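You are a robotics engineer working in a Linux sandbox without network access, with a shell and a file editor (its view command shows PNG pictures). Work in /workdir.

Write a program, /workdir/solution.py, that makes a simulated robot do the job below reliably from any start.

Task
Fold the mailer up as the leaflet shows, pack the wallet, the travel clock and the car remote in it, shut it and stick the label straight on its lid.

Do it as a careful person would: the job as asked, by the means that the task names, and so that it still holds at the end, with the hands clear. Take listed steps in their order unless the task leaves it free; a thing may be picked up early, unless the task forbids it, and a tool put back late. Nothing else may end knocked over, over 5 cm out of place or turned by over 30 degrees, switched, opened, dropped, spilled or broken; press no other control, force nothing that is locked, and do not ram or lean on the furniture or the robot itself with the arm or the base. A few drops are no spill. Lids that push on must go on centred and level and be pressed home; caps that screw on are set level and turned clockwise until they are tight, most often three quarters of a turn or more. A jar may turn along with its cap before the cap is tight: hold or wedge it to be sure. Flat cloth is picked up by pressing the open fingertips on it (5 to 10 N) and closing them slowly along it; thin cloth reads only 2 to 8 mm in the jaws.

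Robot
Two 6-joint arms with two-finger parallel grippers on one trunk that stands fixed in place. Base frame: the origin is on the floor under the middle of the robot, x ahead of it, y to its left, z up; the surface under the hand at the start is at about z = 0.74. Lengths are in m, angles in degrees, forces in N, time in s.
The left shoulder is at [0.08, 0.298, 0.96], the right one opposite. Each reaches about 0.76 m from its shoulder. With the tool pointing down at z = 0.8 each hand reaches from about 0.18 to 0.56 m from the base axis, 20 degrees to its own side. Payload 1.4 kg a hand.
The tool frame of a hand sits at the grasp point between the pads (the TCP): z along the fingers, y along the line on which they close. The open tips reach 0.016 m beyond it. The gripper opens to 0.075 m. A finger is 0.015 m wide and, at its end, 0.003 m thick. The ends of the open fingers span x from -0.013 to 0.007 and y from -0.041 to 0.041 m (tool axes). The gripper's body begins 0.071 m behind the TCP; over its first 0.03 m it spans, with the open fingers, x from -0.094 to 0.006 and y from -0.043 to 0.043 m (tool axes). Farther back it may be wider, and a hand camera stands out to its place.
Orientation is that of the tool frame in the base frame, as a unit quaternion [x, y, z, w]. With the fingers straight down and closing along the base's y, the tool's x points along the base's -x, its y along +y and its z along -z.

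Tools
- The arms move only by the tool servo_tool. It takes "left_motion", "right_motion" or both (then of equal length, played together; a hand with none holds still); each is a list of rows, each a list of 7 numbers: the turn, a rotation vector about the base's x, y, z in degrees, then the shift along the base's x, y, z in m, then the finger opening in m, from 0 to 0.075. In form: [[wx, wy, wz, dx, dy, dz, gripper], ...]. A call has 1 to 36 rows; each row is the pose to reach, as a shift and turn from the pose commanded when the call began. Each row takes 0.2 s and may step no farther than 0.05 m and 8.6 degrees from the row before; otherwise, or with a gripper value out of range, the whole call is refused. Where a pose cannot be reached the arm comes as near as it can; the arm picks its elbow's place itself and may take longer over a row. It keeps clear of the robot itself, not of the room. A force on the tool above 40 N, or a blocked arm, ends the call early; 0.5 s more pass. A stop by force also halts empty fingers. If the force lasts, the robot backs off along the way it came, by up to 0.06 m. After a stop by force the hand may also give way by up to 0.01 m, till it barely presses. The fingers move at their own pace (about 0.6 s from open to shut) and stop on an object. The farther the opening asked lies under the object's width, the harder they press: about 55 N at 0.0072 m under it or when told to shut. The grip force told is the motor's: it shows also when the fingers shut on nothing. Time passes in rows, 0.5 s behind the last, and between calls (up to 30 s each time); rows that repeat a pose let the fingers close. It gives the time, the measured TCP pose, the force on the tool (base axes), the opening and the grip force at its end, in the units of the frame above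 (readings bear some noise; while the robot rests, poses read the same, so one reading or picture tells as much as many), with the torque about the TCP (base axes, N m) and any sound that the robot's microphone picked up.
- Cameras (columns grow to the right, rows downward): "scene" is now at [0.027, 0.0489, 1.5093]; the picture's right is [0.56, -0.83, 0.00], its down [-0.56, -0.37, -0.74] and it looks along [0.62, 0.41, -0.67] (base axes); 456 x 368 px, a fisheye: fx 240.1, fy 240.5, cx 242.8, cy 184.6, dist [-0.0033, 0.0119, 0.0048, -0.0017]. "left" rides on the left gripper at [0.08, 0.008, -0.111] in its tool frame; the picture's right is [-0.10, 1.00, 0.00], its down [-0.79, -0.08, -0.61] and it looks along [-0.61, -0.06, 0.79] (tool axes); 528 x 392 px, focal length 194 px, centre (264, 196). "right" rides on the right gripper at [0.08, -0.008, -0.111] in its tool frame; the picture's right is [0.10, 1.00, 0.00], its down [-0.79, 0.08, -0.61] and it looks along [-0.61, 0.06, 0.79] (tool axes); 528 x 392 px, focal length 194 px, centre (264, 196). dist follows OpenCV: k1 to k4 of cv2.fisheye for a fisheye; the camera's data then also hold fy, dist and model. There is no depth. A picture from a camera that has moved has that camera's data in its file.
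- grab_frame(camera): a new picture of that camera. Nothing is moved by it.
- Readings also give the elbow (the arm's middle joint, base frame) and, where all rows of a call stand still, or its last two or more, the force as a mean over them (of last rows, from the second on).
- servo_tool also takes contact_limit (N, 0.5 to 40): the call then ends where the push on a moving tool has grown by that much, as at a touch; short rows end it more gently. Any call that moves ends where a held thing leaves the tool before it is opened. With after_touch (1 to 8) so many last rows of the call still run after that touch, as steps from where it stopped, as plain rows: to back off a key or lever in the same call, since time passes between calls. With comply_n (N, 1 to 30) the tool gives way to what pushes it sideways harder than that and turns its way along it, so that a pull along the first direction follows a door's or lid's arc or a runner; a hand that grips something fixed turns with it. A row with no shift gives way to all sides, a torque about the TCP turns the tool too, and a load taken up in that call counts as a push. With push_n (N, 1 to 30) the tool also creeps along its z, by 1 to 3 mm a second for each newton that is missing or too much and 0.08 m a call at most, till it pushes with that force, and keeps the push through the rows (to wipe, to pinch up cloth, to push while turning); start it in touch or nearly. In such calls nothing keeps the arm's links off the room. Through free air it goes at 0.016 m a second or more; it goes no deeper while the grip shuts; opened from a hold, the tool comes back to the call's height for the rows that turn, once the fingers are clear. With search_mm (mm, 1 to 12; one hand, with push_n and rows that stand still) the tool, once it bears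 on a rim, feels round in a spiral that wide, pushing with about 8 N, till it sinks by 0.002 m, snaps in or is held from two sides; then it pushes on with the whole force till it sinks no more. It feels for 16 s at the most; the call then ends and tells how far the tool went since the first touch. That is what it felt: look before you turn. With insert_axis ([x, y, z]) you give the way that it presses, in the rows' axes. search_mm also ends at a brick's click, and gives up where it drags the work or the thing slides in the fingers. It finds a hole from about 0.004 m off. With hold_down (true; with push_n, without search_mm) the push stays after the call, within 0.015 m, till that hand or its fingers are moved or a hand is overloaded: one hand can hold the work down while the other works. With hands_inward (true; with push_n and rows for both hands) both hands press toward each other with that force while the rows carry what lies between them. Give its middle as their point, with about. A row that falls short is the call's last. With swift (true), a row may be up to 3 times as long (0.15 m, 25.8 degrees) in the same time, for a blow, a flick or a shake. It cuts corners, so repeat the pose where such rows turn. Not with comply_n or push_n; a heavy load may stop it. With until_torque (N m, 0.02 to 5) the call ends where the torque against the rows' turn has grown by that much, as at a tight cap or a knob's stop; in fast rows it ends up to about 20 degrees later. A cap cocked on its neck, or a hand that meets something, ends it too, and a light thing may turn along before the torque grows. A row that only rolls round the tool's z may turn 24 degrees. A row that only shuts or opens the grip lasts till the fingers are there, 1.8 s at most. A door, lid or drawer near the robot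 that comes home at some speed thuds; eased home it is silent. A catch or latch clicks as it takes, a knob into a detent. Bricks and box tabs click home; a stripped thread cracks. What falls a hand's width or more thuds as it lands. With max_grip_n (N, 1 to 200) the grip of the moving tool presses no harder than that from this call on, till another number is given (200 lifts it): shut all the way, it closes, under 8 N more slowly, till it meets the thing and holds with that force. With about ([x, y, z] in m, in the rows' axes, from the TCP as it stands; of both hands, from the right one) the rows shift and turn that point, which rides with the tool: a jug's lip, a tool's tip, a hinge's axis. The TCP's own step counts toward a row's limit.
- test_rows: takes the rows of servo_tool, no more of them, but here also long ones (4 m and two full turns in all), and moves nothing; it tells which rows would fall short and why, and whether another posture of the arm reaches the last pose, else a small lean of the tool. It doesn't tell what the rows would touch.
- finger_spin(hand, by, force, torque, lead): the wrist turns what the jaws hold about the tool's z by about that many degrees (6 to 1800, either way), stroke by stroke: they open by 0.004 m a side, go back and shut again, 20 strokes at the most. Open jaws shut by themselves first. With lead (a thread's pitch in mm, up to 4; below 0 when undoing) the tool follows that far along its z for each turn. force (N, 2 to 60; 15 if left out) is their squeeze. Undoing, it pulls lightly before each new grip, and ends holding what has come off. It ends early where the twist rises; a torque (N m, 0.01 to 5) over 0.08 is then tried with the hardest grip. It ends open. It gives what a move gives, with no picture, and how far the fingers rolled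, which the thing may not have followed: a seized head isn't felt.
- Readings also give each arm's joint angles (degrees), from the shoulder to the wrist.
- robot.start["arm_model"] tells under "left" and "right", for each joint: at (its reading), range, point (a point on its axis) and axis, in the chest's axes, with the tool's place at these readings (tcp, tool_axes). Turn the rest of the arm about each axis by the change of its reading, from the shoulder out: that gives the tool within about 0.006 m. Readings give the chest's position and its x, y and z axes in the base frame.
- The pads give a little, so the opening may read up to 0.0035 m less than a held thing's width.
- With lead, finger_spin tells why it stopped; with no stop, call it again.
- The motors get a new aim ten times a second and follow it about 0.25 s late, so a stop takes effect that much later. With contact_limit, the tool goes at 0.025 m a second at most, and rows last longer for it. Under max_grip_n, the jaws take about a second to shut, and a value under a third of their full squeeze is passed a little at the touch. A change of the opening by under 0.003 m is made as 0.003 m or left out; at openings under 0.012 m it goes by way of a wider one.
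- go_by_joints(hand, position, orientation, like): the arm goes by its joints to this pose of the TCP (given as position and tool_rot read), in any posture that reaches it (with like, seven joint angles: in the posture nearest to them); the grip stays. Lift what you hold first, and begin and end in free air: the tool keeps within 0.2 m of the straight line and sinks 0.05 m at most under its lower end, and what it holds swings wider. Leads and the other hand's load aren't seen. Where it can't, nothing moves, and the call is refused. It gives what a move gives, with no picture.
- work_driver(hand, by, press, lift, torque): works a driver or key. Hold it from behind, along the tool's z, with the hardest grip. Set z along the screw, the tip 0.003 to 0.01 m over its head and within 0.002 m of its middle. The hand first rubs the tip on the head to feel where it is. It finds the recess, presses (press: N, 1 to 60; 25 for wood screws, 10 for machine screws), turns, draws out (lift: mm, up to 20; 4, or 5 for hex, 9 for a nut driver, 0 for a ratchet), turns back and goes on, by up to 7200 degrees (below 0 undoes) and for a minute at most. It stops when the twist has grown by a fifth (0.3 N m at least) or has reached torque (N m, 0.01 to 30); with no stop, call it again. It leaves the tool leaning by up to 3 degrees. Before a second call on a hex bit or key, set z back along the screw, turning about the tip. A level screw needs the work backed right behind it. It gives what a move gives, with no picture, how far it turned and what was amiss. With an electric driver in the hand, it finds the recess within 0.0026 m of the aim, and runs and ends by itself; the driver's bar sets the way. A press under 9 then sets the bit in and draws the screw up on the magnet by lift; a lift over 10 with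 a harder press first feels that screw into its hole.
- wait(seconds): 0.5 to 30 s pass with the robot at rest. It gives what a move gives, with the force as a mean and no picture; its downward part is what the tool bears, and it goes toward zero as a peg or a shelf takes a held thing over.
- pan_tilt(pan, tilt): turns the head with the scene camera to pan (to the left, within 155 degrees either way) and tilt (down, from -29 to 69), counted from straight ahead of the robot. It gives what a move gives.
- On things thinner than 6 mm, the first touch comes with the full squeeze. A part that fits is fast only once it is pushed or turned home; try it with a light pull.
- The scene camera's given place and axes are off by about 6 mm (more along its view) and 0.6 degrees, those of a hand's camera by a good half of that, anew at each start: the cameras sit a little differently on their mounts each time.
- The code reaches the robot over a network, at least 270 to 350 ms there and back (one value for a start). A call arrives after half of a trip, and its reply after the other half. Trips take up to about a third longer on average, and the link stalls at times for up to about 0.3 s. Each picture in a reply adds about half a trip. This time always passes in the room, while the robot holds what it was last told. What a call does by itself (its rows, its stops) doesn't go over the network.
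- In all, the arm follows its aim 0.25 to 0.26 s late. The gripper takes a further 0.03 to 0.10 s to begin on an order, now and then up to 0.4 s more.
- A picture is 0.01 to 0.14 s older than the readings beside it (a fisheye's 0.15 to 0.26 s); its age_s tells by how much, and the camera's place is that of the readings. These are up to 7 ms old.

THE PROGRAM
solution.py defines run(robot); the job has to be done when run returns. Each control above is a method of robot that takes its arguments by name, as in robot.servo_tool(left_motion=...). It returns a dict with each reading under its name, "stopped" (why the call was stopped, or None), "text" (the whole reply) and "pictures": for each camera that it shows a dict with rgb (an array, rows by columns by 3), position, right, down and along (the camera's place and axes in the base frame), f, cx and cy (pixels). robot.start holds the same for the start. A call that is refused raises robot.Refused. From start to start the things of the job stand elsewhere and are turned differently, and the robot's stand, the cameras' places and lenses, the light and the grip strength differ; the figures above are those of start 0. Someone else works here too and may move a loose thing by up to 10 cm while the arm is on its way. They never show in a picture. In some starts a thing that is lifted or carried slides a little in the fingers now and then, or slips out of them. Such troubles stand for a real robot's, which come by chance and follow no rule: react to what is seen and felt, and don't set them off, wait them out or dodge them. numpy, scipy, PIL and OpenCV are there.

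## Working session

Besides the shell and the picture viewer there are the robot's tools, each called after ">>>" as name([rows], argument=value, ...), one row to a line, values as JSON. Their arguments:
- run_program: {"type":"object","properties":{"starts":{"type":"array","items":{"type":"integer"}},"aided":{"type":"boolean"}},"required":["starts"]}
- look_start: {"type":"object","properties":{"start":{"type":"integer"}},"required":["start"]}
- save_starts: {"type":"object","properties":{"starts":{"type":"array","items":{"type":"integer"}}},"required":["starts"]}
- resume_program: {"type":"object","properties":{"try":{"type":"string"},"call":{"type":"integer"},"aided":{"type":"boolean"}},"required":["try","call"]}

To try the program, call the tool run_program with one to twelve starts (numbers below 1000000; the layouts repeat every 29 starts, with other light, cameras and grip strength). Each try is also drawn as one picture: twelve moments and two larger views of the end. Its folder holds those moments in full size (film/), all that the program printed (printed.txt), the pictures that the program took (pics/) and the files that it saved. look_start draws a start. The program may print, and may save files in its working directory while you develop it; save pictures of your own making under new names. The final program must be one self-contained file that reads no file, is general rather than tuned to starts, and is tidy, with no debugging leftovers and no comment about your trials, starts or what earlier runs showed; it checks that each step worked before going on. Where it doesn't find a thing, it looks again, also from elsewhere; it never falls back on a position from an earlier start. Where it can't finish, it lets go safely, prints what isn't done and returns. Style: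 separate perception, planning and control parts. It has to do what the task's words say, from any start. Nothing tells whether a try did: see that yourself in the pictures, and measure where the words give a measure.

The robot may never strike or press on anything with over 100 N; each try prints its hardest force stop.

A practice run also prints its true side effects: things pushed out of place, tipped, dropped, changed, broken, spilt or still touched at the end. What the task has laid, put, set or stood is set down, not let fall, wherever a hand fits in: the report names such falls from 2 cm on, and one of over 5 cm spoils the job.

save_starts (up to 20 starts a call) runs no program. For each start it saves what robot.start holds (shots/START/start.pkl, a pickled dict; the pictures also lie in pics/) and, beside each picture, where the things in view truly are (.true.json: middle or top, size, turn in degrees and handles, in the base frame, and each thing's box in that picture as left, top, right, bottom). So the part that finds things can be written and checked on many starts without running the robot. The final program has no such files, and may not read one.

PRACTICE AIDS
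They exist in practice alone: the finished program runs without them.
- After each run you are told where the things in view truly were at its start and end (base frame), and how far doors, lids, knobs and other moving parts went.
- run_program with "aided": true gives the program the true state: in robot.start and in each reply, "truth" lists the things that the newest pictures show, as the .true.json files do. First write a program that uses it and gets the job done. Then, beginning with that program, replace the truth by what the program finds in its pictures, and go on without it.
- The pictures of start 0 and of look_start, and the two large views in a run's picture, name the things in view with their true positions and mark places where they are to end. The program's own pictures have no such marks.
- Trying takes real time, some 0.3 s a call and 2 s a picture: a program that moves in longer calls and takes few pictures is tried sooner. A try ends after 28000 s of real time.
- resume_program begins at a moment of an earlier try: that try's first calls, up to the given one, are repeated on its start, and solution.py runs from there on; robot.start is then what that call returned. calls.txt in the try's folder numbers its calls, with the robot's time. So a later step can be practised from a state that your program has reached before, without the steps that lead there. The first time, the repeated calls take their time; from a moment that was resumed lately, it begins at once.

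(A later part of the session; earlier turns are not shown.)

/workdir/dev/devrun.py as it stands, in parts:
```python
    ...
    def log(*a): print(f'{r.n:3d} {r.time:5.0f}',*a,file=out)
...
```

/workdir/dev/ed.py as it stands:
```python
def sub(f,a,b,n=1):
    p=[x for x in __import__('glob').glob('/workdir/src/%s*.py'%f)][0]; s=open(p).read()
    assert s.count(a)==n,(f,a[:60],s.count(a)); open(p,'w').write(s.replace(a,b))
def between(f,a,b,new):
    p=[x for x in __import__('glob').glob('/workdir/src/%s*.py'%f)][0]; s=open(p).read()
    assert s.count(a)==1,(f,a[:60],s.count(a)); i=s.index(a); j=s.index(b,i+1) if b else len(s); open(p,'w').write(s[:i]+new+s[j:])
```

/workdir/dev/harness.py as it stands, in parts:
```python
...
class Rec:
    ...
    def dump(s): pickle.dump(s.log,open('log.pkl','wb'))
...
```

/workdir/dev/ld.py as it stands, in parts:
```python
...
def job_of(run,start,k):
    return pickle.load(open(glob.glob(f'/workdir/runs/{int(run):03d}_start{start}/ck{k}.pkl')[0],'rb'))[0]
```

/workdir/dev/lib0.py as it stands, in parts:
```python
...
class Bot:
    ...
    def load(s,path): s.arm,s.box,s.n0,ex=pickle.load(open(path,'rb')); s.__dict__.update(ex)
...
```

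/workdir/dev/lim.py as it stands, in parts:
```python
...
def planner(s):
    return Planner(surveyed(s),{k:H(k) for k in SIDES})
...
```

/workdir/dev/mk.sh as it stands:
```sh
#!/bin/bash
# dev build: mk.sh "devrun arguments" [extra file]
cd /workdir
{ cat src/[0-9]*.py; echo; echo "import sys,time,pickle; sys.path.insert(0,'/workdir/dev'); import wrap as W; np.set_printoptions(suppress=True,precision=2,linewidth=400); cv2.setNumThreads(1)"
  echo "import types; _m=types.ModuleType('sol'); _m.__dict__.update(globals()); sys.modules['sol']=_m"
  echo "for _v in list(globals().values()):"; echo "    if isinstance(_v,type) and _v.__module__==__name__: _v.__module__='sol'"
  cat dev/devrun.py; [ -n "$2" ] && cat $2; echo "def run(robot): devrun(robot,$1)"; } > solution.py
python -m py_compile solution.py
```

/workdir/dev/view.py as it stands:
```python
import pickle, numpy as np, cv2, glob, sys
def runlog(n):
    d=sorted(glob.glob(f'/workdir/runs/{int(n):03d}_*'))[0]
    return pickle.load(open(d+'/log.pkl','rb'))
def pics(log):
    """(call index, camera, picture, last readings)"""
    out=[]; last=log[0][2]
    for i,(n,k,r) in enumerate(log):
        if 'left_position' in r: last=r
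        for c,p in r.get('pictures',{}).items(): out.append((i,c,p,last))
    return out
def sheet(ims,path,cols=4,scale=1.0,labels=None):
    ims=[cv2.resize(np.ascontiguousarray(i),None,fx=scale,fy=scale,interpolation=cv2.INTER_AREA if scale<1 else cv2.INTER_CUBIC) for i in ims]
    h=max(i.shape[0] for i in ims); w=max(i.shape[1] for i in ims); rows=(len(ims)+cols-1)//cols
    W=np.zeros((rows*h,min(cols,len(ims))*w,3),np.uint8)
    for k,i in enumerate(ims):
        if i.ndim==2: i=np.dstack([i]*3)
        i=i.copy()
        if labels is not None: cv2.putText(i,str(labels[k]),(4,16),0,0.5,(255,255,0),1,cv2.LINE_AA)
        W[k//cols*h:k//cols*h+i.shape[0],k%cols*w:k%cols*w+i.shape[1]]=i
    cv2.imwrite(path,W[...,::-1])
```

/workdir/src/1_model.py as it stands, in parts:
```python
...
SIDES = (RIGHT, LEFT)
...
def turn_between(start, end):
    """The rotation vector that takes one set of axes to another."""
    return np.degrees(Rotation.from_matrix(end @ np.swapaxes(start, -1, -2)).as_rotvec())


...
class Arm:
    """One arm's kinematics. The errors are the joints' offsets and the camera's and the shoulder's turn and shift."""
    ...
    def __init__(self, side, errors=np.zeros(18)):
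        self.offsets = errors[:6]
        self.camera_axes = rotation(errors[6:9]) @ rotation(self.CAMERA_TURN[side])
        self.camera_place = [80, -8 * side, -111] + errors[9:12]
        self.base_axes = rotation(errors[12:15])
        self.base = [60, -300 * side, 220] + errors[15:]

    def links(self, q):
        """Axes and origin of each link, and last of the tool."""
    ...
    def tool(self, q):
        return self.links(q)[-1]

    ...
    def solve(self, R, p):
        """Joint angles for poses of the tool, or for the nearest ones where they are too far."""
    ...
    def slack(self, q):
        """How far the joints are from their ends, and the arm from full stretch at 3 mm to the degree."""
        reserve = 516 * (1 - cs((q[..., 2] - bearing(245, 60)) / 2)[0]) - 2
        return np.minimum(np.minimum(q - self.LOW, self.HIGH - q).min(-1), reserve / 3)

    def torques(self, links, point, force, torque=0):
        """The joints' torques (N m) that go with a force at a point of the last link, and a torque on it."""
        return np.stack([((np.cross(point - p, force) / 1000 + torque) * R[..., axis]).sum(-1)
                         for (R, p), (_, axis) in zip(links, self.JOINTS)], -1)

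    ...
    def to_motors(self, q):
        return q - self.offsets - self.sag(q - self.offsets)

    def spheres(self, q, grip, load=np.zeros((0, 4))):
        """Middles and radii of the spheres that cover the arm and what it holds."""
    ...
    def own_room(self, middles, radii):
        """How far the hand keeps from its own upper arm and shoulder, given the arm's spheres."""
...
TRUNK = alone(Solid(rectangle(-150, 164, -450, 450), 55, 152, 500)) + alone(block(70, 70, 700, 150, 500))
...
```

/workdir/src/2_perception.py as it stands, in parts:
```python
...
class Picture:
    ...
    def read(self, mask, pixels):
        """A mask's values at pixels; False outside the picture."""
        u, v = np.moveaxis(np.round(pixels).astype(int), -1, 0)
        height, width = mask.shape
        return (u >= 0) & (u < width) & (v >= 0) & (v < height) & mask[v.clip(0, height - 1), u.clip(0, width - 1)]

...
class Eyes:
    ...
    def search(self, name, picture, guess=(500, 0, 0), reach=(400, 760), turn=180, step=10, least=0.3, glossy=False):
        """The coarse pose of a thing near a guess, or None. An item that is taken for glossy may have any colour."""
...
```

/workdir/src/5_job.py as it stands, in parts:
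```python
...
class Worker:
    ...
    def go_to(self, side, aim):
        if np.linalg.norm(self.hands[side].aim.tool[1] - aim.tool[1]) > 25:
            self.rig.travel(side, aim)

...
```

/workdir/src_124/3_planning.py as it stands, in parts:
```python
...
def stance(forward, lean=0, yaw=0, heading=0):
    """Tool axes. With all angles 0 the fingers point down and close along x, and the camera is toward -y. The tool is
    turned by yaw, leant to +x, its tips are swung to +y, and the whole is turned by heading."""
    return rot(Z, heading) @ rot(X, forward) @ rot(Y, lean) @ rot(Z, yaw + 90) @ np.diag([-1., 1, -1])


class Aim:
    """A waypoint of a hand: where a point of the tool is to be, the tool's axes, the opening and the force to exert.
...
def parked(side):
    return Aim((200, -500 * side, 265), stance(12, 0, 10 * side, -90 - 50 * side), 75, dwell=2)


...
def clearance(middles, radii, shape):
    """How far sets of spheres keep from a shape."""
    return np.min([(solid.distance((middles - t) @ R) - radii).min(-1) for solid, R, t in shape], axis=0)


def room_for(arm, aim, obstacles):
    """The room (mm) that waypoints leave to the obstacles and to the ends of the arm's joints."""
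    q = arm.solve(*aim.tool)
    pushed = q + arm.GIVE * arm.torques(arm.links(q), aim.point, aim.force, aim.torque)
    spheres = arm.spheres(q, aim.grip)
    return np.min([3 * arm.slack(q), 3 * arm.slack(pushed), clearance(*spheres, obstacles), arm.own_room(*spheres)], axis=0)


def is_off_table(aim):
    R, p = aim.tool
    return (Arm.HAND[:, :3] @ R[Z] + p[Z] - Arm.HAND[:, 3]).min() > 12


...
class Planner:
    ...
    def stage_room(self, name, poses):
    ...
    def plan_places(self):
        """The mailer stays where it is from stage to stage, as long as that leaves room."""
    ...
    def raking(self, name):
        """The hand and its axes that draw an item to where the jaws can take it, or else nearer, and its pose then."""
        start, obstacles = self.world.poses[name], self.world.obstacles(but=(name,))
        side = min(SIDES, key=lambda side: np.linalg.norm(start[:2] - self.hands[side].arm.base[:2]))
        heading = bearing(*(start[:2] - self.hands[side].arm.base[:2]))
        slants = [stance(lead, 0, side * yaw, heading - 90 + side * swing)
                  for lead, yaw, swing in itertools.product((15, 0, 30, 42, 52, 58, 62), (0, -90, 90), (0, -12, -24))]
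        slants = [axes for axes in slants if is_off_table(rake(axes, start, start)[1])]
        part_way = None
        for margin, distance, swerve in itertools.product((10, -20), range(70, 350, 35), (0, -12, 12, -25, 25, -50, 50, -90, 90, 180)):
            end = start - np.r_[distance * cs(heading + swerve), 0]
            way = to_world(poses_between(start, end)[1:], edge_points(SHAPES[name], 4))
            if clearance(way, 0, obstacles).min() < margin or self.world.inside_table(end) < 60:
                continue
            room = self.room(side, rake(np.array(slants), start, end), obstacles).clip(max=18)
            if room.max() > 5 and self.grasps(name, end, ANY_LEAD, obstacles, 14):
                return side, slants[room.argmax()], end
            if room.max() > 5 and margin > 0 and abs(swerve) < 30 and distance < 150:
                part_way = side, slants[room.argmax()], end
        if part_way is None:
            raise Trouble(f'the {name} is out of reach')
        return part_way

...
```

```bash
cd /workdir; cat src/4_control.py; sed -n '/def calibration_views/,$p' src/3_planning.py
```

```text
# ======================================================================================================================
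# Control
# ======================================================================================================================

NOTHING = np.zeros((0, 4))


class Hand:
    """One arm: its readings, its last waypoint and what its motors were last told.

    The joints are springs with friction. The motors are told to go beyond a waypoint by what the wanted force bends the
    arm, and to lead in the way that each joint last turned.
    """

    LAG = np.array([0.15, 0.28, 0.24, 0.17, 0.22, 0.2])
    MOST_GIVE = 10.3                        # of the shoulder, beyond which the arm counts as blocked

    def __init__(self, side):
        self.side, self.name = side, NAME[side]
        self.arm = self.nominal = Arm(side)
        self.load = NOTHING

    def read(self, reply):
        self.pose = (Rotation.from_quat(reply[f'{self.name}_tool_rot']).as_matrix(),
                     1000 * np.array(reply[f'{self.name}_position']) - TABLE_TOP)
        joints = np.delete(reply[f'{self.name}_joint angles'], 2) - [0, 0, 0, 0, 90, 0]
        self.motors = (joints * [self.side, 1, 1, 1, self.side, self.side] + self.nominal.solve(*self.pose)) / 2
        self.width = 1000 * reply[f'{self.name}_width']

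    def rest(self, grip):
        """Takes the measured pose as the commanded one."""
        self.sent, self.lead, self.grip = self.nominal.solve(*self.pose), np.zeros(6), grip
        self.settle(self.arm.from_motors(self.sent))

    def settle(self, q):
        R, p = self.arm.tool(q)
        self.q, self.aim = q, Aim(p, R, self.grip, depth=16)

    def bent_motors(self):
        """The motors' angles, less what the links give under the load that the motors' springs show."""
        return self.motors - Arm.SAG * (self.sent - self.LAG * self.lead - self.motors) / (Arm.GIVE - Arm.SAG)

    def tool(self):
        return self.arm.tool(self.arm.from_motors(self.bent_motors()))

    def miss(self):
        """The way from where the tool's point is to where it should be."""
        R, p = self.tool()
        return self.aim.point - p - R @ self.aim.at

    def spheres(self):
        return self.arm.spheres(self.q, max(self.grip, self.width), self.load)

    def solve(self, R, p):
        q = self.arm.solve(R, p).clip(Arm.LOW, Arm.HIGH)
        if np.linalg.norm(self.arm.tool(q)[1] - p, axis=-1).max() > 10:
            raise Trouble(f'the {self.name} hand cannot reach that far')
        return q

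    def steps(self, q, grip, torques=0):
        """Rows of motor angles and opening that go through joint angles."""
        rows, give = [], Arm.GIVE * torques
        give /= np.maximum(1, np.abs(give[..., 1:2]) / self.MOST_GIVE)
        for joints, motors in zip(q, self.arm.to_motors(q) + give):
            self.lead, self.q = np.clip(self.lead + (joints - self.q) / 0.08, -1, 1), joints
            rows.append([*(motors + self.LAG * self.lead).clip(Arm.LOW + [0, 0, 5, 0, 0, 0], Arm.HIGH), grip])
        self.grip = grip
        return rows

    def rows_for(self, aim):
        (R0, p0), (R, p) = self.aim.tool, aim.tool
        effort = np.r_[aim.force - self.aim.force, 10 * (aim.torque - self.aim.torque)]
        need = max(np.linalg.norm(p - p0) / aim.pace, np.linalg.norm(turn_between(R0, R)) / 6, np.linalg.norm(effort) / 2.5)
        return max(1, int(np.ceil(need - 1e-6)))

    def straight_to(self, aim, count, dwell):
        share = np.minimum(np.arange(1, count + dwell + 1) / count, 1)[:, None]
        R0, p0 = self.aim.tool
        R = rotation(share * turn_between(R0, aim.axes)) @ R0
        point, force, torque = (a + share * (b - a) for a, b in ((p0 + R0 @ aim.at, aim.point), (self.aim.force, aim.force),
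                                                                 (self.aim.torque, aim.torque)))
        q = self.solve(R, point - R @ aim.at)
        rows = self.steps(q, aim.grip, self.arm.torques(self.arm.links(q), point, force, torque))
        self.aim = aim
        return rows

    def by_joints(self, route, grip, pace):
        rows = []
        for a, b in zip(route, route[1:]):
            R, p = self.arm.tool(np.linspace(a, b, 11))
            need = max(np.linalg.norm(np.diff(p, axis=0), axis=1).max() / pace,
                       np.linalg.norm(turn_between(R[:-1], R[1:]), axis=1).max() / 7.5)
            count = int(np.ceil(10 * need + 0.5))
            share = np.minimum(np.arange(1, count + 2) / (count - 0.5), 1)[:, None]
            rows += self.steps(a + share * (b - a), grip)
        self.settle(route[-1])
        return rows


class Rig:
    """Both arms and the cameras."""

    def __init__(self, robot, world):
        self.robot, self.world = robot, world
        self.hands = {side: Hand(side) for side in SIDES}
        self.clicks = 0
        self.read(robot.start)
        for hand in self.hands.values():
            hand.rest(hand.width)
            self.anchor(hand)

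    def read(self, reply):
        self.clicks += str(reply.get('heard', '')).count('click')
        for hand in self.hands.values():
            hand.read(reply)

    def grab(self, camera):
        name = NAME.get(camera, camera)
        return self.robot.grab_frame(camera=name)['pictures'][name]

    def turn_head(self, pan, tilt):
        self.read(self.robot.pan_tilt(pan=pan, tilt=tilt))
        self.read(self.robot.wait(seconds=0.5))

    def anchor(self, hand):
        """Makes sure of the commanded pose, from which all rows count. The hand is in free air."""
        R, p = hand.nominal.tool(hand.sent)
        self.read(self.robot.go_by_joints(hand=hand.name, position=((p + TABLE_TOP) / 1000).tolist(),
                                          orientation=Rotation.from_matrix(R).as_quat().tolist()))
        hand.adrift = False

    def play(self, rows, **options):
        """Sends each hand's rows of motor angles and opening. The shorter list waits at its end."""
        count = max(map(len, rows.values()))
        tracks = {side: np.array([[*self.hands[side].sent, r[0][6]], *r] + [r[-1]] * (count - len(r))) for side, r in rows.items()}
        splits = np.ones(count)
        for side, track in tracks.items():
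            R, p = self.hands[side].nominal.tool(track[:, :6])
            splits = np.max([splits, np.linalg.norm(np.diff(p, axis=0), axis=1) / 45,
                             np.linalg.norm(turn_between(R[:-1], R[1:]), axis=1) / 8.2], axis=0)
        times = np.concatenate([n + np.arange(1, k + 1) / k for n, k in enumerate(np.ceil(splits).astype(int))])
        tracks = {side: np.stack([np.interp(times, np.arange(count + 1), column) for column in track.T], 1)
                  for side, track in tracks.items()}
        while count := min(36, *map(len, tracks.values())):
            done = self.send({side: track[:count] for side, track in tracks.items()}, options)
            tracks = {side: track[done:] for side, track in tracks.items()}

    def send(self, tracks, options):
        """One call. Gives the number of rows done: after a slip from the jaws the rest is still to do."""
        motions = {}
        for side, track in tracks.items():
            hand = self.hands[side]
            (R0, p0), (R, p) = hand.nominal.tool(hand.sent), hand.nominal.tool(track[:, :6])
            motions[f'{hand.name}_motion'] = np.hstack([turn_between(R0, R), (p - p0) / 1000, track[:, 6:].clip(0, 75) / 1000]).tolist()
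            hand.sent = track[-1, :6]
        reply = self.robot.servo_tool(**motions, **options)
        self.read(reply)
        stop = reply['stopped'] or next((key for key in reply if 'out of reach' in key), None)
        if not stop:
            return len(track)
        if 'held thing' not in stop or any(len(self.hands[side].load) for side in tracks):
            for hand in self.hands.values():
                hand.rest(hand.grip if hand.width > hand.grip else hand.width)
                hand.adrift = True
            raise Trouble(stop)
        done, back = int(re.search(r'row (\d+)', stop)[1]), {}
        for side, hand in self.hands.items():
            goal = tracks[side][done - 1] if side in tracks else [*hand.sent, hand.grip]
            hand.sent, hand.adrift = hand.nominal.solve(*hand.pose), True
            back[side] = list(np.linspace([*hand.sent, goal[6]], goal, 6)[1:])
        self.play(back)
        return done

    def move(self, plans, **options):
        """Takes hands straight through their waypoints; in step if they have equally many."""
        plans = {side: aims for side, aims in plans.items() if aims}
        groups = [list(plans)] if len(set(map(len, plans.values()))) == 1 else [[side] for side in plans]
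        rows = {side: [] for side in plans}
        try:
            for group in groups:
                for aims in zip(*(plans[side] for side in group)):
                    count = max(self.hands[side].rows_for(aim) for side, aim in zip(group, aims))
                    for side, aim in zip(group, aims):
                        rows[side] += self.hands[side].straight_to(aim, count, max(a.dwell for a in aims))
        except Trouble:
            for hand in self.hands.values():
                hand.settle(hand.arm.from_motors(hand.motors))
            raise
        if rows:
            self.play(rows, **options)

    def follow(self, side, aims):
        """Takes a hand through waypoints, and sees to it that it gets to those with a stay."""
        start = 0
        for count, aim in enumerate(aims, 1):
            if aim.stay:
                self.move({side: aims[start:count]})
                self.trim(side, unit(aim.force)[None], limit=1 + 2 * np.linalg.norm(aim.force))
                self.read(self.robot.wait(seconds=aim.stay))
                start = count
        self.move({side: aims[start:]})

    def travel(self, side, aim, but=(), pace=35):
        """Takes a hand through free air to a waypoint."""
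        hand = self.hands[side]
        route = arm_route(hand, hand.solve(*aim.tool), max(aim.grip, hand.width), self.world.obstacles(but), self.hands[-side])
        rows = hand.by_joints(route, aim.grip, pace)
        self.play({side: rows + rows[-1:] * aim.dwell})
        if hand.adrift:
            self.anchor(hand)

    def trim(self, side, directions, tolerance=2, limit=12):
        """Corrects the force of the last waypoint till the tool's point is there, as seen along some directions."""
        hand = self.hands[side]
        for _ in range(3):
            miss = directions @ hand.miss()
            if np.linalg.norm(miss) < tolerance:
                break
            levers = hand.arm.torques(hand.arm.links(hand.q), hand.aim.point, directions)
            give = 1000 * (levers * np.radians(Arm.GIVE)) @ levers.T
            force = hand.aim.force + np.linalg.solve(give, miss) @ directions
            self.move({side: [hand.aim.but(force=force * min(1, limit / np.linalg.norm(force)), dwell=2)]})

    def set_down(self, side):
        """Lowers what a hand carries till it touches something."""
        hand = self.hands[side]
        R, p = hand.tool()
        hand.settle(hand.arm.solve(R, p))
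        with contextlib.suppress(Trouble):
            self.move({side: [Aim((*p[:2], 20), R, hand.grip, depth=16, pace=5)]}, contact_limit=5)

    def withdraw(self, side):
        """Eases off, lets go and draws the fingers back, wherever they are."""
        hand = self.hands[side]
        if len(hand.load) and hand.width > 20:
            self.set_down(side)
        R, p = hand.tool()
        here = Aim(p, R, hand.grip, depth=16, dwell=1)
        opened = here.but(grip=min(75, hand.width + 14), dwell=3)
        ways = [opened.shifted(way, dwell=0) for way in (-70 * R[:, 2], (0, 0, 70), -30 * R[:, 2])]
        hand.load = NOTHING
        hand.settle(hand.arm.solve(R, p))
        self.move({side: [here, opened] + [way for way in ways if hand.arm.slack(hand.arm.solve(*way.tool)) > 1][:1]})
    def calibration_views(self, side, count=8):
        """Views of the flat blank that between them tell most about an arm's errors, in a handy order."""
        arm, random = self.hands[side].arm, np.random.default_rng(1)
        spots = to_world(self.world.poses['mailer'], random.uniform((-70, -30, 0), (70, 110, 0), (600, 3)))
        forward, lean, yaw, height = random.uniform((-20, -25, -60, 130), (45, 50, 130, 230), (600, 4)).T
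        axes = stance(forward, side * lean, side * yaw, -90)
        sight = axes @ [-0.2, 0, 0.98]
        points = spots + sight * (height / sight[:, 2])[:, None] - axes @ [50, 0, 0]
        views = [Aim((*point[:2], z), R, 75, depth=16, dwell=2) for point, z, R in zip(points, height, axes)]
        batch = views[0].but(point=np.array([view.point for view in views]), axes=axes)
        usable = np.flatnonzero((self.room(side, [batch], self.world.obstacles()) > 25) & (sight[:, 2] < -0.6))
        q = arm.solve(*batch.tool)
        R, p = arm.camera(q[usable])
        nudged = [Arm(side, errors) for errors in np.diag(Calibration.ARM_SPREAD)]
        slopes = np.stack([np.hstack([5 * turn_between(R, R1), p1 - p])
                           for R1, p1 in (other.camera(q[usable] + other.offsets) for other in nudged)], -1)
        gains, known, chosen = np.swapaxes(slopes, 1, 2) @ slopes, np.eye(18), []
        for _ in range(min(count, len(usable))):
            best = np.linalg.slogdet(known + gains)[1].argmax()
            known, gains[best] = known + gains[best], 0
            chosen.append(usable[best])
        tour = [min(chosen, key=lambda n: sight[n, 2])] if chosen else []
        while len(tour) < len(chosen):
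            tour.append(min((n for n in chosen if n not in tour), key=lambda n: np.abs(q[n] - q[tour[-1]]).max()))
        return [views[n] for n in tour]

    def watch_point(self, side):
        pose, obstacles = self.world.poses['mailer'], self.world.obstacles()
        pose = np.r_[pose[:2], np.clip(wrap(pose[2] + 90), -15, 15) - 90]
        return next((aim for aim in placed(watch_points(), side, pose) if self.room(side, [aim], obstacles) > 12), parked(side))
```

```bash
cd /workdir; grep -l "meet the robot" runs/1[0-2]*/dev.txt | tr '\n' ' '; grep -h "meet the robot" runs/1[0-2]*/dev.txt | cut -c1-170 | head -12; cat > dev/x_trunk.py <<'EOF'
def exp(job,r,log):
    rnd=np.random.default_rng(3); out=[]
    for side in SIDES:
        h=job.hands[side]; job.go_to(side,Aim((330,-300*side,150),stance(0,0,0,-90),40,dwell=2)); R0,p0=h.nominal.tool(h.sent); n=0
        while n<90:
            axes=stance(rnd.uniform(-30,45),rnd.uniform(-25,25),rnd.choice([0,90,-90,rnd.uniform(-100,100)]),-90+rnd.uniform(-70,70))
            y=-side*rnd.uniform(60,520); z=rnd.uniform(10,90); grip=rnd.choice([0,58,75])
            xs=np.arange(400,120,-1.); A=Aim(np.c_[xs,xs*0+y,xs*0+z],np.tile(axes,(len(xs),1,1)),grip); q=h.nominal.solve(*A.tool); sp=h.nominal.spheres(q,grip)
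            c=clearance(*sp,TRUNK); own=h.nominal.own_room(*sp); sl=h.nominal.slack(q); m=np.minimum(c,own)
            if m[0]<45 or m.min()>-12: continue
            a=np.argmax(m<45); b=np.argmax(m<-12)
            if sl[a:b+1].min()<2: continue
            idx=np.linspace(a,b,34).round().astype(int); R,p=A.tool
            rows=[[*turn_between(R0,axes),*((p[idx[0]]+[0,0,0]-p0)/1000),grip/1000]]+[[*turn_between(R0,axes),*((p[i]-p0)/1000),grip/1000] for i in idx]
            try: rep=r.test_rows(**{f'{h.name}_motion':np.array(rows).tolist()})
            except Exception as e: log('refused',e); n+=1; continue
            out.append((side,axes,grip,p[idx],q[idx],c[idx],own[idx],rep['text'])); n+=1
        job.go_to(side,parked(side))
    pickle.dump(out,open('trunk.pkl','wb'))
EOF
dev/mk.sh "aid=False,upto=1,after=exp" dev/x_trunk.py
```

```text
runs/122_start7/dev.txt runs/124_start15/dev.txt 174   489    NOTE left hand out of reach, approached as far as the arm can row 5 (row 5: the arm would meet the robot's body; short by 0.006 m and 1.0 degrees)
176   498    NOTE left hand out of reach, approached as far as the arm can row 1 (row 1: the arm would meet the robot's body; short by 0.003 m and 1.0 degrees)
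 72   149    NOTE left hand out of reach, approached as far as the arm can row 12 (row 12: the arm would meet the robot's body; short by 0.009 m and 1.0 degrees)
 81   168    NOTE left hand out of reach, approached as far as the arm can row 12 (row 12: the arm would meet the robot's body; short by 0.012 m and 2.0 degrees)
 90   186    NOTE left hand out of reach, approached as far as the arm can row 12 (row 12: the arm would meet the robot's body; short by 0.01 m and 1.0 degrees)
 99   205    NOTE left hand out of reach, approached as far as the arm can row 12 (row 12: the arm would meet the robot's body; short by 0.01 m and 2.0 degrees)
116   245    NOTE left hand out of reach, approached as far as the arm can row 12 (row 12: the arm would meet the robot's body; short by 0.012 m and 2.0 degrees)
```

>>> run_program(starts=[15], aided=true)

```text
start 15: the program ran to its end; ended at 89 s after 195 calls; force stops 0; side effects: none; picture: runs/125_start15/film.png
truly, at the start (base frame, m): mailer middle [0.346, 0.007, 0.741], turned -93.0 degrees; wallet middle [0.241, 0.212, 0.748], turned -102.0 degrees; mailer inside top [0.35, 0.007, 0.743], turned -93.0 degrees; travel clock middle [0.315, 0.443, 0.748], turned -124.0 degrees; car remote middle [0.22, -0.339, 0.748], turned 77.0 degrees; label middle [0.51, -0.266, 0.815], turned -85.0 degrees; mailer right outer wall middle [0.34, -0.127, 0.741], turned to -0.0 degrees (shut 90.0, open 0.0); mailer right wall top middle [0.338, -0.166, 0.741], turned to -0.0 degrees (shut 90.0, open 0.0); mailer right front ear middle [0.258, -0.105, 0.741], turned to -0.0 degrees (shut 90.0, open 0.0); mailer right inner wall middle [0.336, -0.204, 0.741], turned to -0.0 degrees (shut 90.0, open 0.0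); mailer right back ear middle [0.423, -0.114, 0.741], turned to 0.0 degrees (shut 90.0, open 0.0); mailer left front ear middle [0.269, 0.127, 0.741], turned to -0.0 degrees (shut 90.0, open 0.0); mailer left outer wall middle [0.353, 0.141, 0.741], turned to -0.0 degrees (shut 90.0, open 0.0); mailer left wall top middle [0.355, 0.179, 0.741], turned to -0.0 degrees (shut 90.0, open 0.0); mailer front wall middle [0.262, 0.011, 0.741], turned to 0.0 degrees (shut 90.0, open 0.0); mailer left inner wall middle [0.357, 0.217, 0.741], turned to -0.0 degrees (shut 90.0, open 0.0)
truly, at the end (base frame, m): mailer middle [0.346, 0.007, 0.741], turned -93.0 degrees; wallet middle [0.241, 0.212, 0.748], turned -102.0 degrees; mailer inside top [0.35, 0.007, 0.743], turned -93.0 degrees; travel clock middle [0.315, 0.443, 0.748], turned -124.0 degrees; car remote middle [0.22, -0.339, 0.748], turned 77.0 degrees; label middle [0.51, -0.266, 0.815], turned -85.0 degrees; mailer right inner wall middle [0.336, -0.204, 0.741], turned to -0.0 degrees (shut 90.0, open 0.0); mailer left inner wall middle [0.357, 0.217, 0.741], turned to -0.0 degrees (shut 90.0, open 0.0); mailer left wall top middle [0.355, 0.179, 0.741], turned to -0.0 degrees (shut 90.0, open 0.0); mailer right wall top middle [0.338, -0.166, 0.741], turned to -0.0 degrees (shut 90.0, open 0.0)
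truly, parts that move: mailer right outer wall turns from 90 (shut) to 0 (open) degrees: -0 at the start, -0 to -0 on the way, -0 at the end; mailer right wall top turns from 90 (shut) to 0 (open) degrees: -0 at the start, -0 to -0 on the way, -0 at the end; mailer right front ear turns from 90 (shut) to 0 (open) degrees: -0 at the start, -0 to -0 on the way, -0 at the end; mailer right inner wall turns from 90 (shut) to 0 (open) degrees: -0 at the start, -0 to -0 on the way, -0 at the end; mailer right back ear turns from 90 (shut) to 0 (open) degrees: 0 at the start, 0 to 0 on the way, 0 at the end; mailer left front ear turns from 90 (shut) to 0 (open) degrees: -0 at the start, -0 to -0 on the way, -0 at the end; mailer left outer wall turns from 90 (shut) to 0 (open) degrees: -0 at the start, -0 to -0 on the way, -0 at the end; mailer left wall top turns from 90 (shut) to 0 (open) degrees: -0 at the start, -0 to -0 on the way, -0 at the end
OK 88
```

```bash
cd /workdir; cat > dev/n2.py <<'EOF'
from ld import *
D=pickle.load(open('/workdir/runs/125_start15/trunk.pkl','rb')); print(len(D))
for d in D[:3]: print(d[-1][:700]); print()
EOF
cd dev; python n2.py; sed -n 1,400p ../runs/122_start7/dev.txt | grep -B6 -A3 "meet the" | cut -c1-200
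```

```text
180
every row is in reach

right hand would fall short: row 33, 34, 35 (row 33: the arm would meet the robot's body; short by 0.005 m and 0.0 degrees; no clear posture reaches the last pose from here; it does with the tool turned by [-9.0, 11.0, 5.0] degrees about the base axes)

right hand would fall short: row 33, 34, 35 (row 33: the arm would meet the robot's body; short by 0.004 m and 0.0 degrees; no clear posture reaches the last pose from here; it does with the tool turned by [-9.0, 9.0, -9.0] degrees about the base axes)

161   435 == 5 raise the long walls
164   454    trim [1.4] > [1.4] F 1.3>1.3 ri=72 rbe=-6 fr=37 > ri=72 rbe=-6 fr=37
171   476 look ['back'] [366. 173. -81.] moved [-1. -2.  0.] true ri=72 li=54 | est li=12 ba=78 fr=36 | err [0.4 2.1 0.4]  sh 0.80 0.2s 
174   489    NOTE left hand out of reach, approached as far as the arm can row 5 (row 5: the arm would meet the robot's body; short by 0.006 m and 1.0 degrees)
174   489    INTERRUPTED left hand out of reach, approached as far as the arm can
174   489 > back_off
176   498    NOTE left hand out of reach, approached as far as the arm can row 1 (row 1: the arm would meet the robot's body; short by 0.003 m and 1.0 degrees)
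176   498    INTERRUPTED left hand out of reach, approached as far as the arm can
176   498 > back_off
185   515 look [] [403. 139. -90.] moved [ 37. -36.  -9.] true ri=52 li=53 li=11 | est ba=78 fr=35 | err [-0.6  1.2  0. ]  sh 0.88 0.1s 
```

```bash
cd /workdir; cat > dev/n2.py <<'EOF'
from ld import *
D=pickle.load(open('/workdir/runs/125_start15/trunk.pkl','rb')); rows=[]
for side,axes,grip,p,q,c,own,t in D:
    m=re.search(r'fall short: row (\d+)',t); why=re.search(r'\(row \d+: ([^;]*); short by ([\d.]+)',t)
    arm=Arm(side)
    if not m: k=33; lim=False
    else: k=max(int(m[1])-2,0); lim=True
    mid,rad=arm.spheres(q[k],grip); d=np.array([clearance(mid[i:i+1],rad[i:i+1],TRUNK) for i in range(len(rad))]); i=d.argmin()
    sh=float(why[2])*1000 if why else 0
    rows.append((lim,c[k]+sh,own[k],i,k,grip,why[1][:28] if why else '',mid[i].round(),p[k].round(),(axes@[0,0,1]).round(2),(axes@[1,0,0]).round(2),q[k].round()))
rows.sort(key=lambda r:-min(r[1],r[2]+4)*r[0]+100*(not r[0]))
for r in rows[:45]: print(*[round(float(x),1) if isinstance(x,float) else x for x in r])
L=[r for r in rows if r[0]]; print(len(L),np.percentile([min(r[1],r[2]) for r in L],[0,10,50,90,100]))
print(len(Arm.LINKS[1]),len(Arm.LINKS[2]),len(Arm.LINKS[3]),len(Arm.HAND))
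EOF
cd dev; python n2.py
```

```text
True 15.6 51.6 41 19 0 the arm would meet the robot [ 185. -286.   85.] [ 189. -285.   93.] [-0.35 -0.09 -0.93] [-0.4  -0.88  0.24] [ 19.   9. 139.  53.  -1. -45.]
True 11.4 71.0 59 23 0 the arm would meet the robot [ 184. -462.  147.] [ 186. -433.  101.] [-0.19  0.45 -0.87] [-0.    0.89  0.46] [-58.  27. 118.  64.  -5.  28.]
True 10.7 73.9 30 20 0 the arm would meet the robot [ 189. -388.  162.] [ 188. -391.   84.] [-0.31  0.18 -0.93] [-0.42 -0.91 -0.03] [-22.   8. 139.  54.  -3. -88.]
True 9.3 22.6 28 25 0 the arm would meet the robot [188. 268. 105.] [179. 313.  42.] [-0.35  0.3  -0.89] [-0.63  0.62  0.46] [-17.  25. 142.  39. -10.  24.]
True 6.2 176.7 21 25 0 the arm would meet the robot [184. -82. 119.] [ 234. -121.   26.] [-0.35 -0.11 -0.93] [ 0.74 -0.64 -0.2 ] [ 49.  31. 121.  47. -11. -94.]
True 4.6 115.6 21 25 0 the arm would meet the robot [ 185. -132.  126.] [ 212. -184.   30.] [-0.26  0.19 -0.95] [ 0.25 -0.93 -0.26] [ 34.  14. 144.  29. -18. -73.]
True 4.4 106.5 30 25 0 the arm would meet the robot [174. 147. 168.] [185. 112.  99.] [-0.1  -0.18 -0.98] [-0.66 -0.73  0.2 ] [-36.  -1. 144.  36.  12. -85.]
True 3.9 101.8 28 28 0 the arm would meet the robot [182. 420. 130.] [182. 424.  52.] [-0.18 -0.26 -0.95] [-0.78  0.63 -0.03] [ 37.  16. 138.  44.   6.  77.]
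True 3.8 126.5 36 26 75 the arm would meet the robot [188.  46. 115.] [257. 165.  80.] [ 0.22  0.62 -0.75] [-0.52 -0.57 -0.63] [ -49.   22.  123.   59.  -35. -109.]
True 3.5 40.3 30 25 0 the arm would meet the robot [174. 263. 166.] [185. 230.  96.] [-0.12 -0.17 -0.98] [-0.59 -0.78  0.21] [ -2.  -8. 151.  44.  10. -55.]
True 2.8 94.4 36 27 58 the arm would meet the robot [186.  96.  69.] [266. 207.  29.] [ 0.47  0.43 -0.77] [-0.31 -0.74 -0.6 ] [ -43.   10.  155.   11.  -39. -104.]
True 2.8 32.0 48 30 0 the arm would meet the robot [ 177. -133.  148.] [ 177. -144.   95.] [-0.02  0.03 -1.  ] [-0.9  -0.44  0.01] [ 47.   2. 138.  40.  -2.  20.]
True 2.7 107.2 28 29 0 the arm would meet the robot [181. 419. 115.] [186. 449.  43.] [-0.13  0.08 -0.99] [-0.74  0.66  0.15] [ 31.  10. 148.  26.  -8.  72.]
True 2.5 122.7 36 26 0 the arm would meet the robot [188.  38.  99.] [278. 126.  33.] [ 0.5   0.16 -0.85] [-0.39 -0.84 -0.39] [ -47.   12.  151.    3.  -28. -104.]
True 2.5 74.5 21 26 0 the arm would meet the robot [182. 373. 135.] [205. 320.  39.] [-0.37  0.12 -0.92] [ 0.32 -0.92 -0.25] [  12.   12.  146.   42.  -11. -102.]
True 2.4 111.0 30 29 0 the arm would meet the robot [182. 145. 101.] [187.  83.  54.] [-0.13 -0.56 -0.82] [-0.76 -0.47  0.44] [-30.  16. 154.  -1.  33. -70.]
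True 1.7 59.0 36 27 0 the arm would meet the robot [ 186. -135.  102.] [ 272. -245.   73.] [ 0.57 -0.43 -0.7 ] [-0.24  0.73 -0.64] [ 36. -10. 163.  11.  43.  93.]
True 1.4 80.4 36 27 0 the arm would meet the robot [136. 450. 173.] [178. 372.  61.] [-0.29 -0.38 -0.88] [-0.91  0.41  0.12] [ 30.  21. 135.  51.  11.  55.]
True 1.3 122.9 36 27 75 the arm would meet the robot [ 185. -189.   75.] [ 303. -265.   48.] [ 0.49 -0.51 -0.7 ] [-0.73  0.2  -0.66] [ 30.  11. 150.   5.  44.  48.]
True 1.2 65.0 36 27 0 the arm would meet the robot [ 185. -177.   57.] [ 302. -256.   37.] [ 0.67 -0.3  -0.67] [-0.47  0.53 -0.71] [ 25.   7. 170. -33.  34.  55.]
True 0.7 73.4 36 28 0 the arm would meet the robot [ 185. -285.  102.] [ 312. -336.   61.] [ 0.65 -0.04 -0.76] [-0.61  0.56 -0.56] [-18.  -4. 167. -22. -10.  20.]
True 0.4 94.0 36 24 0 the arm would meet the robot [ 175. -159.  170.] [ 178. -201.   34.] [-0.4   0.14 -0.91] [-0.6   0.71  0.38] [ 12.  24. 142.  35. -13.  57.]
True 0.3 153.7 19 27 0 the arm would meet the robot [180.  49. 108.] [255.  98.  40.] [ 0.18 -0.14 -0.97] [ 0.46  0.88 -0.04] [-57.  16. 140.  12.  -4.  61.]
True -0.0 69.9 36 28 58 the arm would meet the robot [ 185. -218.   58.] [ 307. -285.   29.] [ 0.63 -0.26 -0.73] [-0.59  0.46 -0.67] [ 12.   8. 170. -35.  23.  38.]
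True -1.4 57.5 28 30 0 the arm would meet the robot [ 178. -180.  122.] [ 219. -159.   59.] [ 0.24  0.1  -0.96] [-0.35  0.94  0.01] [ 32. -10. 163.  13.   3. 101.]
True -1.7 58.6 28 29 0 the arm would meet the robot [177. 410. 120.] [217. 420.  53.] [ 0.19 -0.03 -0.98] [-0.23  0.97 -0.07] [ 31.  -9. 161.  19.   7. 107.]
True -1.7 131.8 19 29 58 the arm would meet the robot [177. 115.  78.] [278. 121.  30.] [ 0.26 -0.05 -0.96] [0.87 0.45 0.21] [-54.  17. 148.   4. -11. 100.]
True -2.0 88.3 30 31 0 the arm would meet the robot [177. -61. 147.] [184. -88.  74.] [-0.05 -0.   -1.  ] [-0.86 -0.51  0.04] [ 54.  17. 126.  38.  -2.  23.]
True -2.0 85.7 36 30 75 the arm would meet the robot [181. 226.  99.] [314. 239.  50.] [ 0.6  -0.16 -0.79] [-0.77 -0.37 -0.51] [ -5.   1. 164. -23.   6. -27.]
True -3.1 -0.1 54 31 75 the arm would meet the robot [ 169. -287.   69.] [ 174. -243.   57.] [-0.31  0.24 -0.92] [-0.9   0.25  0.37] [  2.  15. 145.  38. -14.  17.]
True -3.2 46.0 21 30 0 the arm would meet the robot [176. 397. 117.] [249. 340.  55.] [ 0.25  0.09 -0.96] [ 0.38 -0.93  0.01] [ 27. -13. 166.  12.   2. -86.]
True -3.2 73.9 36 30 75 the arm would meet the robot [181. 294.  97.] [311. 319.  44.] [ 0.51  0.28 -0.82] [-0.86  0.09 -0.5 ] [ -9.   5. 158. -12. -21.  -3.]
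True -3.2 90.9 36 30 58 the arm would meet the robot [181. 402. 118.] [309. 402.  55.] [ 0.49 -0.19 -0.85] [-0.86 -0.27 -0.44] [ 35.  10. 144.   7.  26.  18.]
True -3.4 50.8 28 31 0 the arm would meet the robot [176. 398. 116.] [221. 411.  54.] [ 0.35 -0.07 -0.93] [-0.47  0.85 -0.24] [ 35. -13. 164.  14.  15.  92.]
True -3.5 120.6 30 31 0 the arm would meet the robot [176. 124. 148.] [193.  91.  79.] [ 0.01 -0.15 -0.99] [-0.69 -0.72  0.11] [-43.   2. 145.  27.   6. -90.]
True -3.8 71.3 28 30 0 the arm would meet the robot [175. 200. 153.] [191. 180.  79.] [-0.17 -0.29 -0.94] [ 0.07  0.95 -0.31] [-36.  -6. 149.  35.  20.  59.]
True -4.0 30.3 48 32 58 the arm would meet the robot [ 171. -140.   89.] [ 195. -191.   53.] [ 0.09 -0.32 -0.94] [-0.84 -0.53  0.1 ] [ 50.  17. 137.  37.  16.  18.]
True -4.2 89.5 36 30 75 the arm would meet the robot [181. 164.  76.] [320. 182.  49.] [ 0.71 -0.08 -0.7 ] [-0.68 -0.33 -0.65] [-28.   7. 166. -36. -15. -39.]
True -4.4 29.4 59 32 58 the arm would meet the robot [172. 156.  95.] [188. 215.  68.] [ 0.03  0.49 -0.87] [-0.89  0.41  0.19] [-49.  20. 134.  47. -20. -25.]
True -4.5 147.4 51 31 58 the arm would meet the robot [ 170. -107.   88.] [ 264. -109.   37.] [ 0.03  0.1  -0.99] [ 0.86 -0.51 -0.02] [ 51.  15. 140.  19.  -2. -99.]
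True -4.9 86.9 30 32 0 the arm would meet the robot [ 174. -443.  139.] [ 169. -482.   71.] [-0.05 -0.14 -0.99] [-0.99 -0.11  0.07] [-44.   4. 144.  28.   8. -51.]
True -4.9 52.1 51 31 58 the arm would meet the robot [ 169. -186.   80.] [ 259. -203.   23.] [ 0.17  0.53 -0.83] [ 0.57 -0.74 -0.35] [  16.    4.  170.  -14.  -27. -101.]
True -4.9 35.1 21 31 0 the arm would meet the robot [ 173. -254.  144.] [ 216. -300.   51.] [ 0.13  0.38 -0.92] [ 0.07 -0.92 -0.37] [ -10.  -15.  164.   26.  -23. -102.]
True -5.3 58.8 36 31 75 the arm would meet the robot [179. 254. 129.] [287. 253.  36.] [ 0.36 -0.43 -0.83] [-0.8  -0.59 -0.04] [ 14.  14. 155.  -6.  30. -26.]
True -5.6 99.6 36 31 58 the arm would meet the robot [178. 150.  63.] [319. 150.  42.] [ 0.72 -0.17 -0.67] [-0.69 -0.23 -0.68] [-33.  13. 164. -43. -15. -36.]
73 [-12.5   -9.73  -3.96   3.84  15.57]
5 8 6 22
```

```bash
cd /workdir; cat > /tmp/e3.py <<'EOF'
exec(open('/workdir/dev/ed.py').read())
between(3,"def room_for(arm","def is_off_table",'''def room_for(arm, aim, obstacles):
    """The room (mm) that waypoints leave to the obstacles and the ends of the joints, and the motors' aim to the trunk."""
    q = arm.solve(*aim.tool)
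    pushed = q + arm.GIVE * arm.torques(arm.links(q), aim.point, aim.force, aim.torque)
    spheres, told = arm.spheres(q, aim.grip), Arm(arm.side).spheres(arm.to_motors(pushed), aim.grip)
    return np.min([3 * arm.slack(q), 3 * arm.slack(pushed), clearance(*spheres, obstacles), arm.own_room(*spheres),
                   clearance(*told, TRUNK)], axis=0)


''')
sub(1,"        self.offsets = errors[:6]\n","        self.side, self.offsets = side, errors[:6]\n")
sub(3,"itertools.product((15, 0, 30, 42, 52, 58, 62), (0, -90, 90), (0, -12, -24))]","itertools.product((15, 0, 30, -15, 42, -28, 52, 58, 62), (0, -90, 90), (0, -12, -24))]")
EOF
python /tmp/e3.py; cat > dev/n3.py <<'EOF'
from ld import *
import multiprocessing as mp,os
def one(a):
    run,start=a; job=job_of(run,start,2); old=job_of(run,start,3).planner.places
    for s in SIDES: job.hands[s].arm.side=s
    t=time.time(); job.planner.plan_places(); P=job.planner
    ch={n:(tuple(map(int,old[n])),tuple(map(int,P.places[n]))) for n in old if np.abs(old[n]-P.places[n]).max()>0}
    return run,start,round(time.time()-t,1),[int(P.stage_room(n,P.places[n][None])[0]) for n in old],[int(P.stage_room(n,old[n][None])[0]) for n in old],ch
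A={}
for d in sorted(glob.glob('/workdir/runs/1[12][0-9]_start*')):
    run,start=map(int,re.search(r'(\d+)_start(\d+)',d).groups())
    if run in (115,117,118,124) and os.path.exists(d+'/ck3.pkl'): A[start]=run
with mp.Pool(os.cpu_count()) as p:
    for r in p.imap(one,[(r,s) for s,r in sorted(A.items())]): print(*r)
EOF
cd dev; nproc; time OMP_NUM_THREADS=1 python n3.py
```

```text
2
115 0 7.3 [17, 24, 24, 21, 5, 13, 24, 15] [17, 24, 24, 18, 5, 6, 24, -36] {'walls': ((395, 135, -82), (410, 115, -82)), 'left': ((380, 35, -98), (380, -5, -98)), 'shut': ((410, -5, -98), (410, 35, -90))}
118 1 7.4 [24, 24, 24, 24, 21, 23, 24, 15] [24, 24, 24, 24, 7, 14, 24, 15] {'right': ((380, -5, -82), (380, 75, -82)), 'left': ((380, -25, -98), (380, -85, -98))}
118 2 7.1 [24, 24, 24, 24, 20, 20, 24, 14] [24, 24, 24, 24, 5, 19, 24, 14] {'right': ((380, -5, -82), (380, 75, -82)), 'left': ((380, -65, -98), (380, -85, -98))}
117 3 7.3 [24, 24, 24, 24, 19, 22, 24, 15] [24, 24, 24, 24, 4, 15, 21, 13] {'right': ((380, -5, -82), (380, 75, -82)), 'left': ((380, -45, -98), (380, -85, -98)), 'pack': ((425, 15, -90), (440, -5, -90)), 'shut': ((410, 35, -90), (425, -25, -90))}
118 4 5.8 [24, 24, 24, 24, 23, 23, 24, 15] [24, 24, 24, 24, 14, 2, 24, 15] {'right': ((380, 35, -82), (380, 75, -82)), 'left': ((380, 35, -98), (380, -85, -98)), 'pack': ((425, 35, -90), (425, 15, -90))}
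117 5 7.8 [24, 24, 23, 24, 23, 20, 24, 11] [24, 24, 23, 19, 16, 12, 24, 11] {'walls': ((395, 15, -90), (410, 35, -82)), 'right': ((395, 15, -90), (380, 55, -82)), 'left': ((395, 15, -90), (395, -45, -98)), 'pack': ((425, 35, -90), (425, 15, -90)), 'shut': ((410, -25, -90), (410, -5, -90))}
115 6 5.7 [23, 23, 23, 23, 23, 23, 24, 15] [23, 23, 23, 23, 23, 11, 24, -35] {'left': ((380, 15, -98), (380, -65, -98)), 'pack': ((425, 35, -90), (425, 15, -90)), 'shut': ((410, -5, -98), (410, 15, -90))}
124 7 6.8 [22, 18, 17, 1, 5, 23, 24, 15] [22, 16, 20, 1, 5, 15, 24, 15] {'prise': ((335, 115, -90), (335, 95, -90)), 'front': ((380, 155, -98), (395, 175, -98)), 'back': ((380, 155, -98), (395, 175, -98)), 'left': ((380, 15, -98), (380, -45, -98))}
115 8 5.7 [24, 24, 24, 24, 21, 23, 24, 15] [24, 24, 24, 24, 14, 15, 24, -28] {'right': ((380, 35, -82), (395, 55, -82)), 'left': ((380, -25, -98), (380, -65, -98)), 'shut': ((410, -25, -98), (410, 15, -90))}
118 9 4.7 [24, 24, 22, 24, 15, 18, 23, 15] [24, 24, 22, 24, 13, 5, 24, 15] {'right': ((395, 15, -90), (410, -5, -90)), 'left': ((395, 15, -90), (395, -45, -98)), 'pack': ((425, 35, -90), (425, 15, -90))}
117 10 8.0 [24, 24, 24, 19, 23, 8, 24, 9] [24, 24, 24, 9, 12, 8, 24, 9] {'walls': ((380, -65, -82), (395, -85, -82)), 'right': ((380, -5, -82), (380, 55, -82))}
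115 11 8.0 [24, 24, 17, 21, 21, 19, 24, 15] [24, 24, 17, 13, 21, 15, 24, -26] {'walls': ((395, -25, -74), (425, -45, -74)), 'left': ((380, -25, -98), (380, -45, -98)), 'shut': ((410, -25, -98), (410, -5, -90))}
118 12 7.7 [24, 24, 24, 23, 23, 23, 24, 15] [24, 24, 24, 23, 23, 10, 24, 15] {'left': ((380, -5, -98), (380, -85, -98)), 'pack': ((425, 35, -90), (425, 15, -90))}
117 13 5.1 [24, 24, 24, 24, 16, 18, 24, 14] [24, 24, 24, 24, 16, 10, 24, 15] {'left': ((395, 15, -90), (395, -45, -98)), 'pack': ((425, 35, -90), (425, 15, -90)), 'shut': ((410, -5, -90), (410, 15, -90))}
118 14 7.7 [24, 24, 24, 21, 20, 18, 24, 15] [24, 24, 24, 14, 8, 15, 24, 15] {'walls': ((395, -5, -82), (395, -25, -90)), 'right': ((380, 15, -82), (380, 75, -82)), 'left': ((380, -45, -98), (380, -65, -98))}
118 15 8.1 [24, 20, 24, 24, 19, 23, 24, 15] [24, 20, 24, 11, 19, 9, 24, 15] {'walls': ((395, 75, -74), (410, 95, -74)), 'left': ((380, 15, -98), (380, -65, -98)), 'pack': ((425, 35, -90), (425, 15, -90))}
117 16 4.8 [24, 24, 24, 24, 16, 17, 24, 15] [24, 24, 24, 24, 16, 8, 24, 15] {'left': ((395, 15, -90), (395, -25, -98)), 'pack': ((425, 35, -90), (425, 15, -90))}
118 17 7.5 [24, 22, 24, 15, 15, 23, 24, 15] [24, 22, 24, 15, 15, 23, 24, 15] {}
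115 18 7.6 [18, 24, 24, 24, 14, 10, 24, 15] [16, 24, 24, 24, 14, 5, 24, -23] {'prise': ((335, 115, -90), (350, 95, -90)), 'left': ((380, 35, -98), (395, 35, -98)), 'shut': ((410, -5, -98), (410, 15, -90))}
118 19 7.2 [24, 24, 24, 24, 23, 16, 24, 15] [24, 24, 24, 24, 23, 13, 24, 15] {'left': ((380, -5, -98), (395, -5, -90)), 'pack': ((425, 35, -90), (425, 15, -90))}
117 20 7.8 [24, 24, 24, 22, 13, 23, 24, 15] [24, 24, 24, 22, 8, 13, 24, 15] {'right': ((395, -45, -90), (380, 115, -82)), 'left': ((380, -5, -98), (380, -65, -98)), 'pack': ((425, 35, -90), (425, 15, -90))}
124 21 6.2 [24, 24, 21, 24, 20, 23, 24, 15] [24, 24, 21, 24, 20, 4, 22, 15] {'left': ((380, 15, -98), (395, -45, -98)), 'pack': ((425, 35, -90), (425, -5, -98))}
117 22 6.0 [24, 24, 20, 21, 21, 24, 24, 10] [24, 24, 20, 21, 21, 8, 24, 10] {'left': ((380, 15, -98), (395, -25, -98)), 'pack': ((425, 35, -90), (425, 15, -90))}
124 23 8.2 [24, 22, 22, 24, 18, 20, 24, 15] [24, 22, 22, 24, 18, 9, 24, 15] {'left': ((380, 15, -98), (380, -65, -98)), 'pack': ((425, 35, -90), (425, 15, -90))}
115 24 5.7 [24, 24, 24, 24, 21, 23, 24, 15] [24, 24, 24, 24, 15, 11, 24, -28] {'right': ((380, 35, -82), (380, 75, -82)), 'left': ((380, -5, -98), (380, -65, -98)), 'pack': ((425, 35, -90), (425, 15, -90)), 'shut': ((410, -25, -98), (410, 15, -90))}
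124 25 5.8 [24, 24, 22, 24, 20, 21, 24, 15] [24, 24, 22, 24, 20, 3, 24, 15] {'right': ((380, 55, -82), (380, 75, -82)), 'left': ((380, 35, -98), (395, -45, -98)), 'pack': ((425, 35, -90), (425, 15, -90))}
124 26 7.1 [24, 24, 24, 24, 23, 22, 24, 15] [24, 24, 24, 24, 16, 2, 24, 15] {'right': ((380, 35, -82), (380, 75, -82)), 'left': ((380, 35, -98), (395, -45, -98)), 'pack': ((425, 35, -90), (425, 15, -90))}
117 27 7.2 [24, 24, 24, 24, 23, 23, 24, 15] [24, 24, 24, 24, 12, 10, 24, 15] {'right': ((380, 15, -82), (380, 75, -82)), 'left': ((380, -5, -98), (380, -85, -98)), 'pack': ((425, 35, -90), (425, 15, -90)), 'shut': ((410, 35, -90), (410, 15, -90))}
124 28 7.6 [24, 24, 24, 22, 23, 11, 24, 15] [24, 24, 24, 22, 1, 6, 24, 15] {'right': ((395, -85, -90), (380, 75, -82)), 'left': ((380, 15, -98), (410, 15, -90)), 'pack': ((425, 35, -90), (425, 15, -90))}
124 34 8.4 [24, 24, 24, 24, 23, 20, 24, 11] [24, 24, 24, 16, 16, 10, 24, 11] {'walls': ((395, 15, -90), (410, 35, -82)), 'right': ((395, 15, -90), (380, 55, -82)), 'left': ((395, 15, -90), (395, -45, -98)), 'pack': ((425, 35, -90), (425, 15, -90))}
124 35 5.8 [23, 23, 23, 23, 22, 23, 24, 15] [23, 23, 23, 23, 22, 6, 24, 15] {'left': ((380, 35, -98), (380, -65, -98)), 'pack': ((425, 35, -90), (425, 15, -90))}
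124 37 5.6 [24, 24, 24, 24, 20, 23, 24, 15] [24, 24, 24, 24, 14, 16, 24, 15] {'right': ((380, 35, -82), (395, 55, -82)), 'left': ((380, -25, -98), (380, -65, -98))}
124 47 7.2 [19, 24, 24, 24, 13, 11, 24, 15] [12, 24, 24, 20, 13, 2, 24, 15] {'prise': ((335, 115, -90), (350, 95, -90)), 'walls': ((395, 95, -90), (410, 95, -90)), 'left': ((380, 35, -98), (395, 35, -98))}
real	2m13.093s
user	4m12.207s
sys	0m7.439s
```

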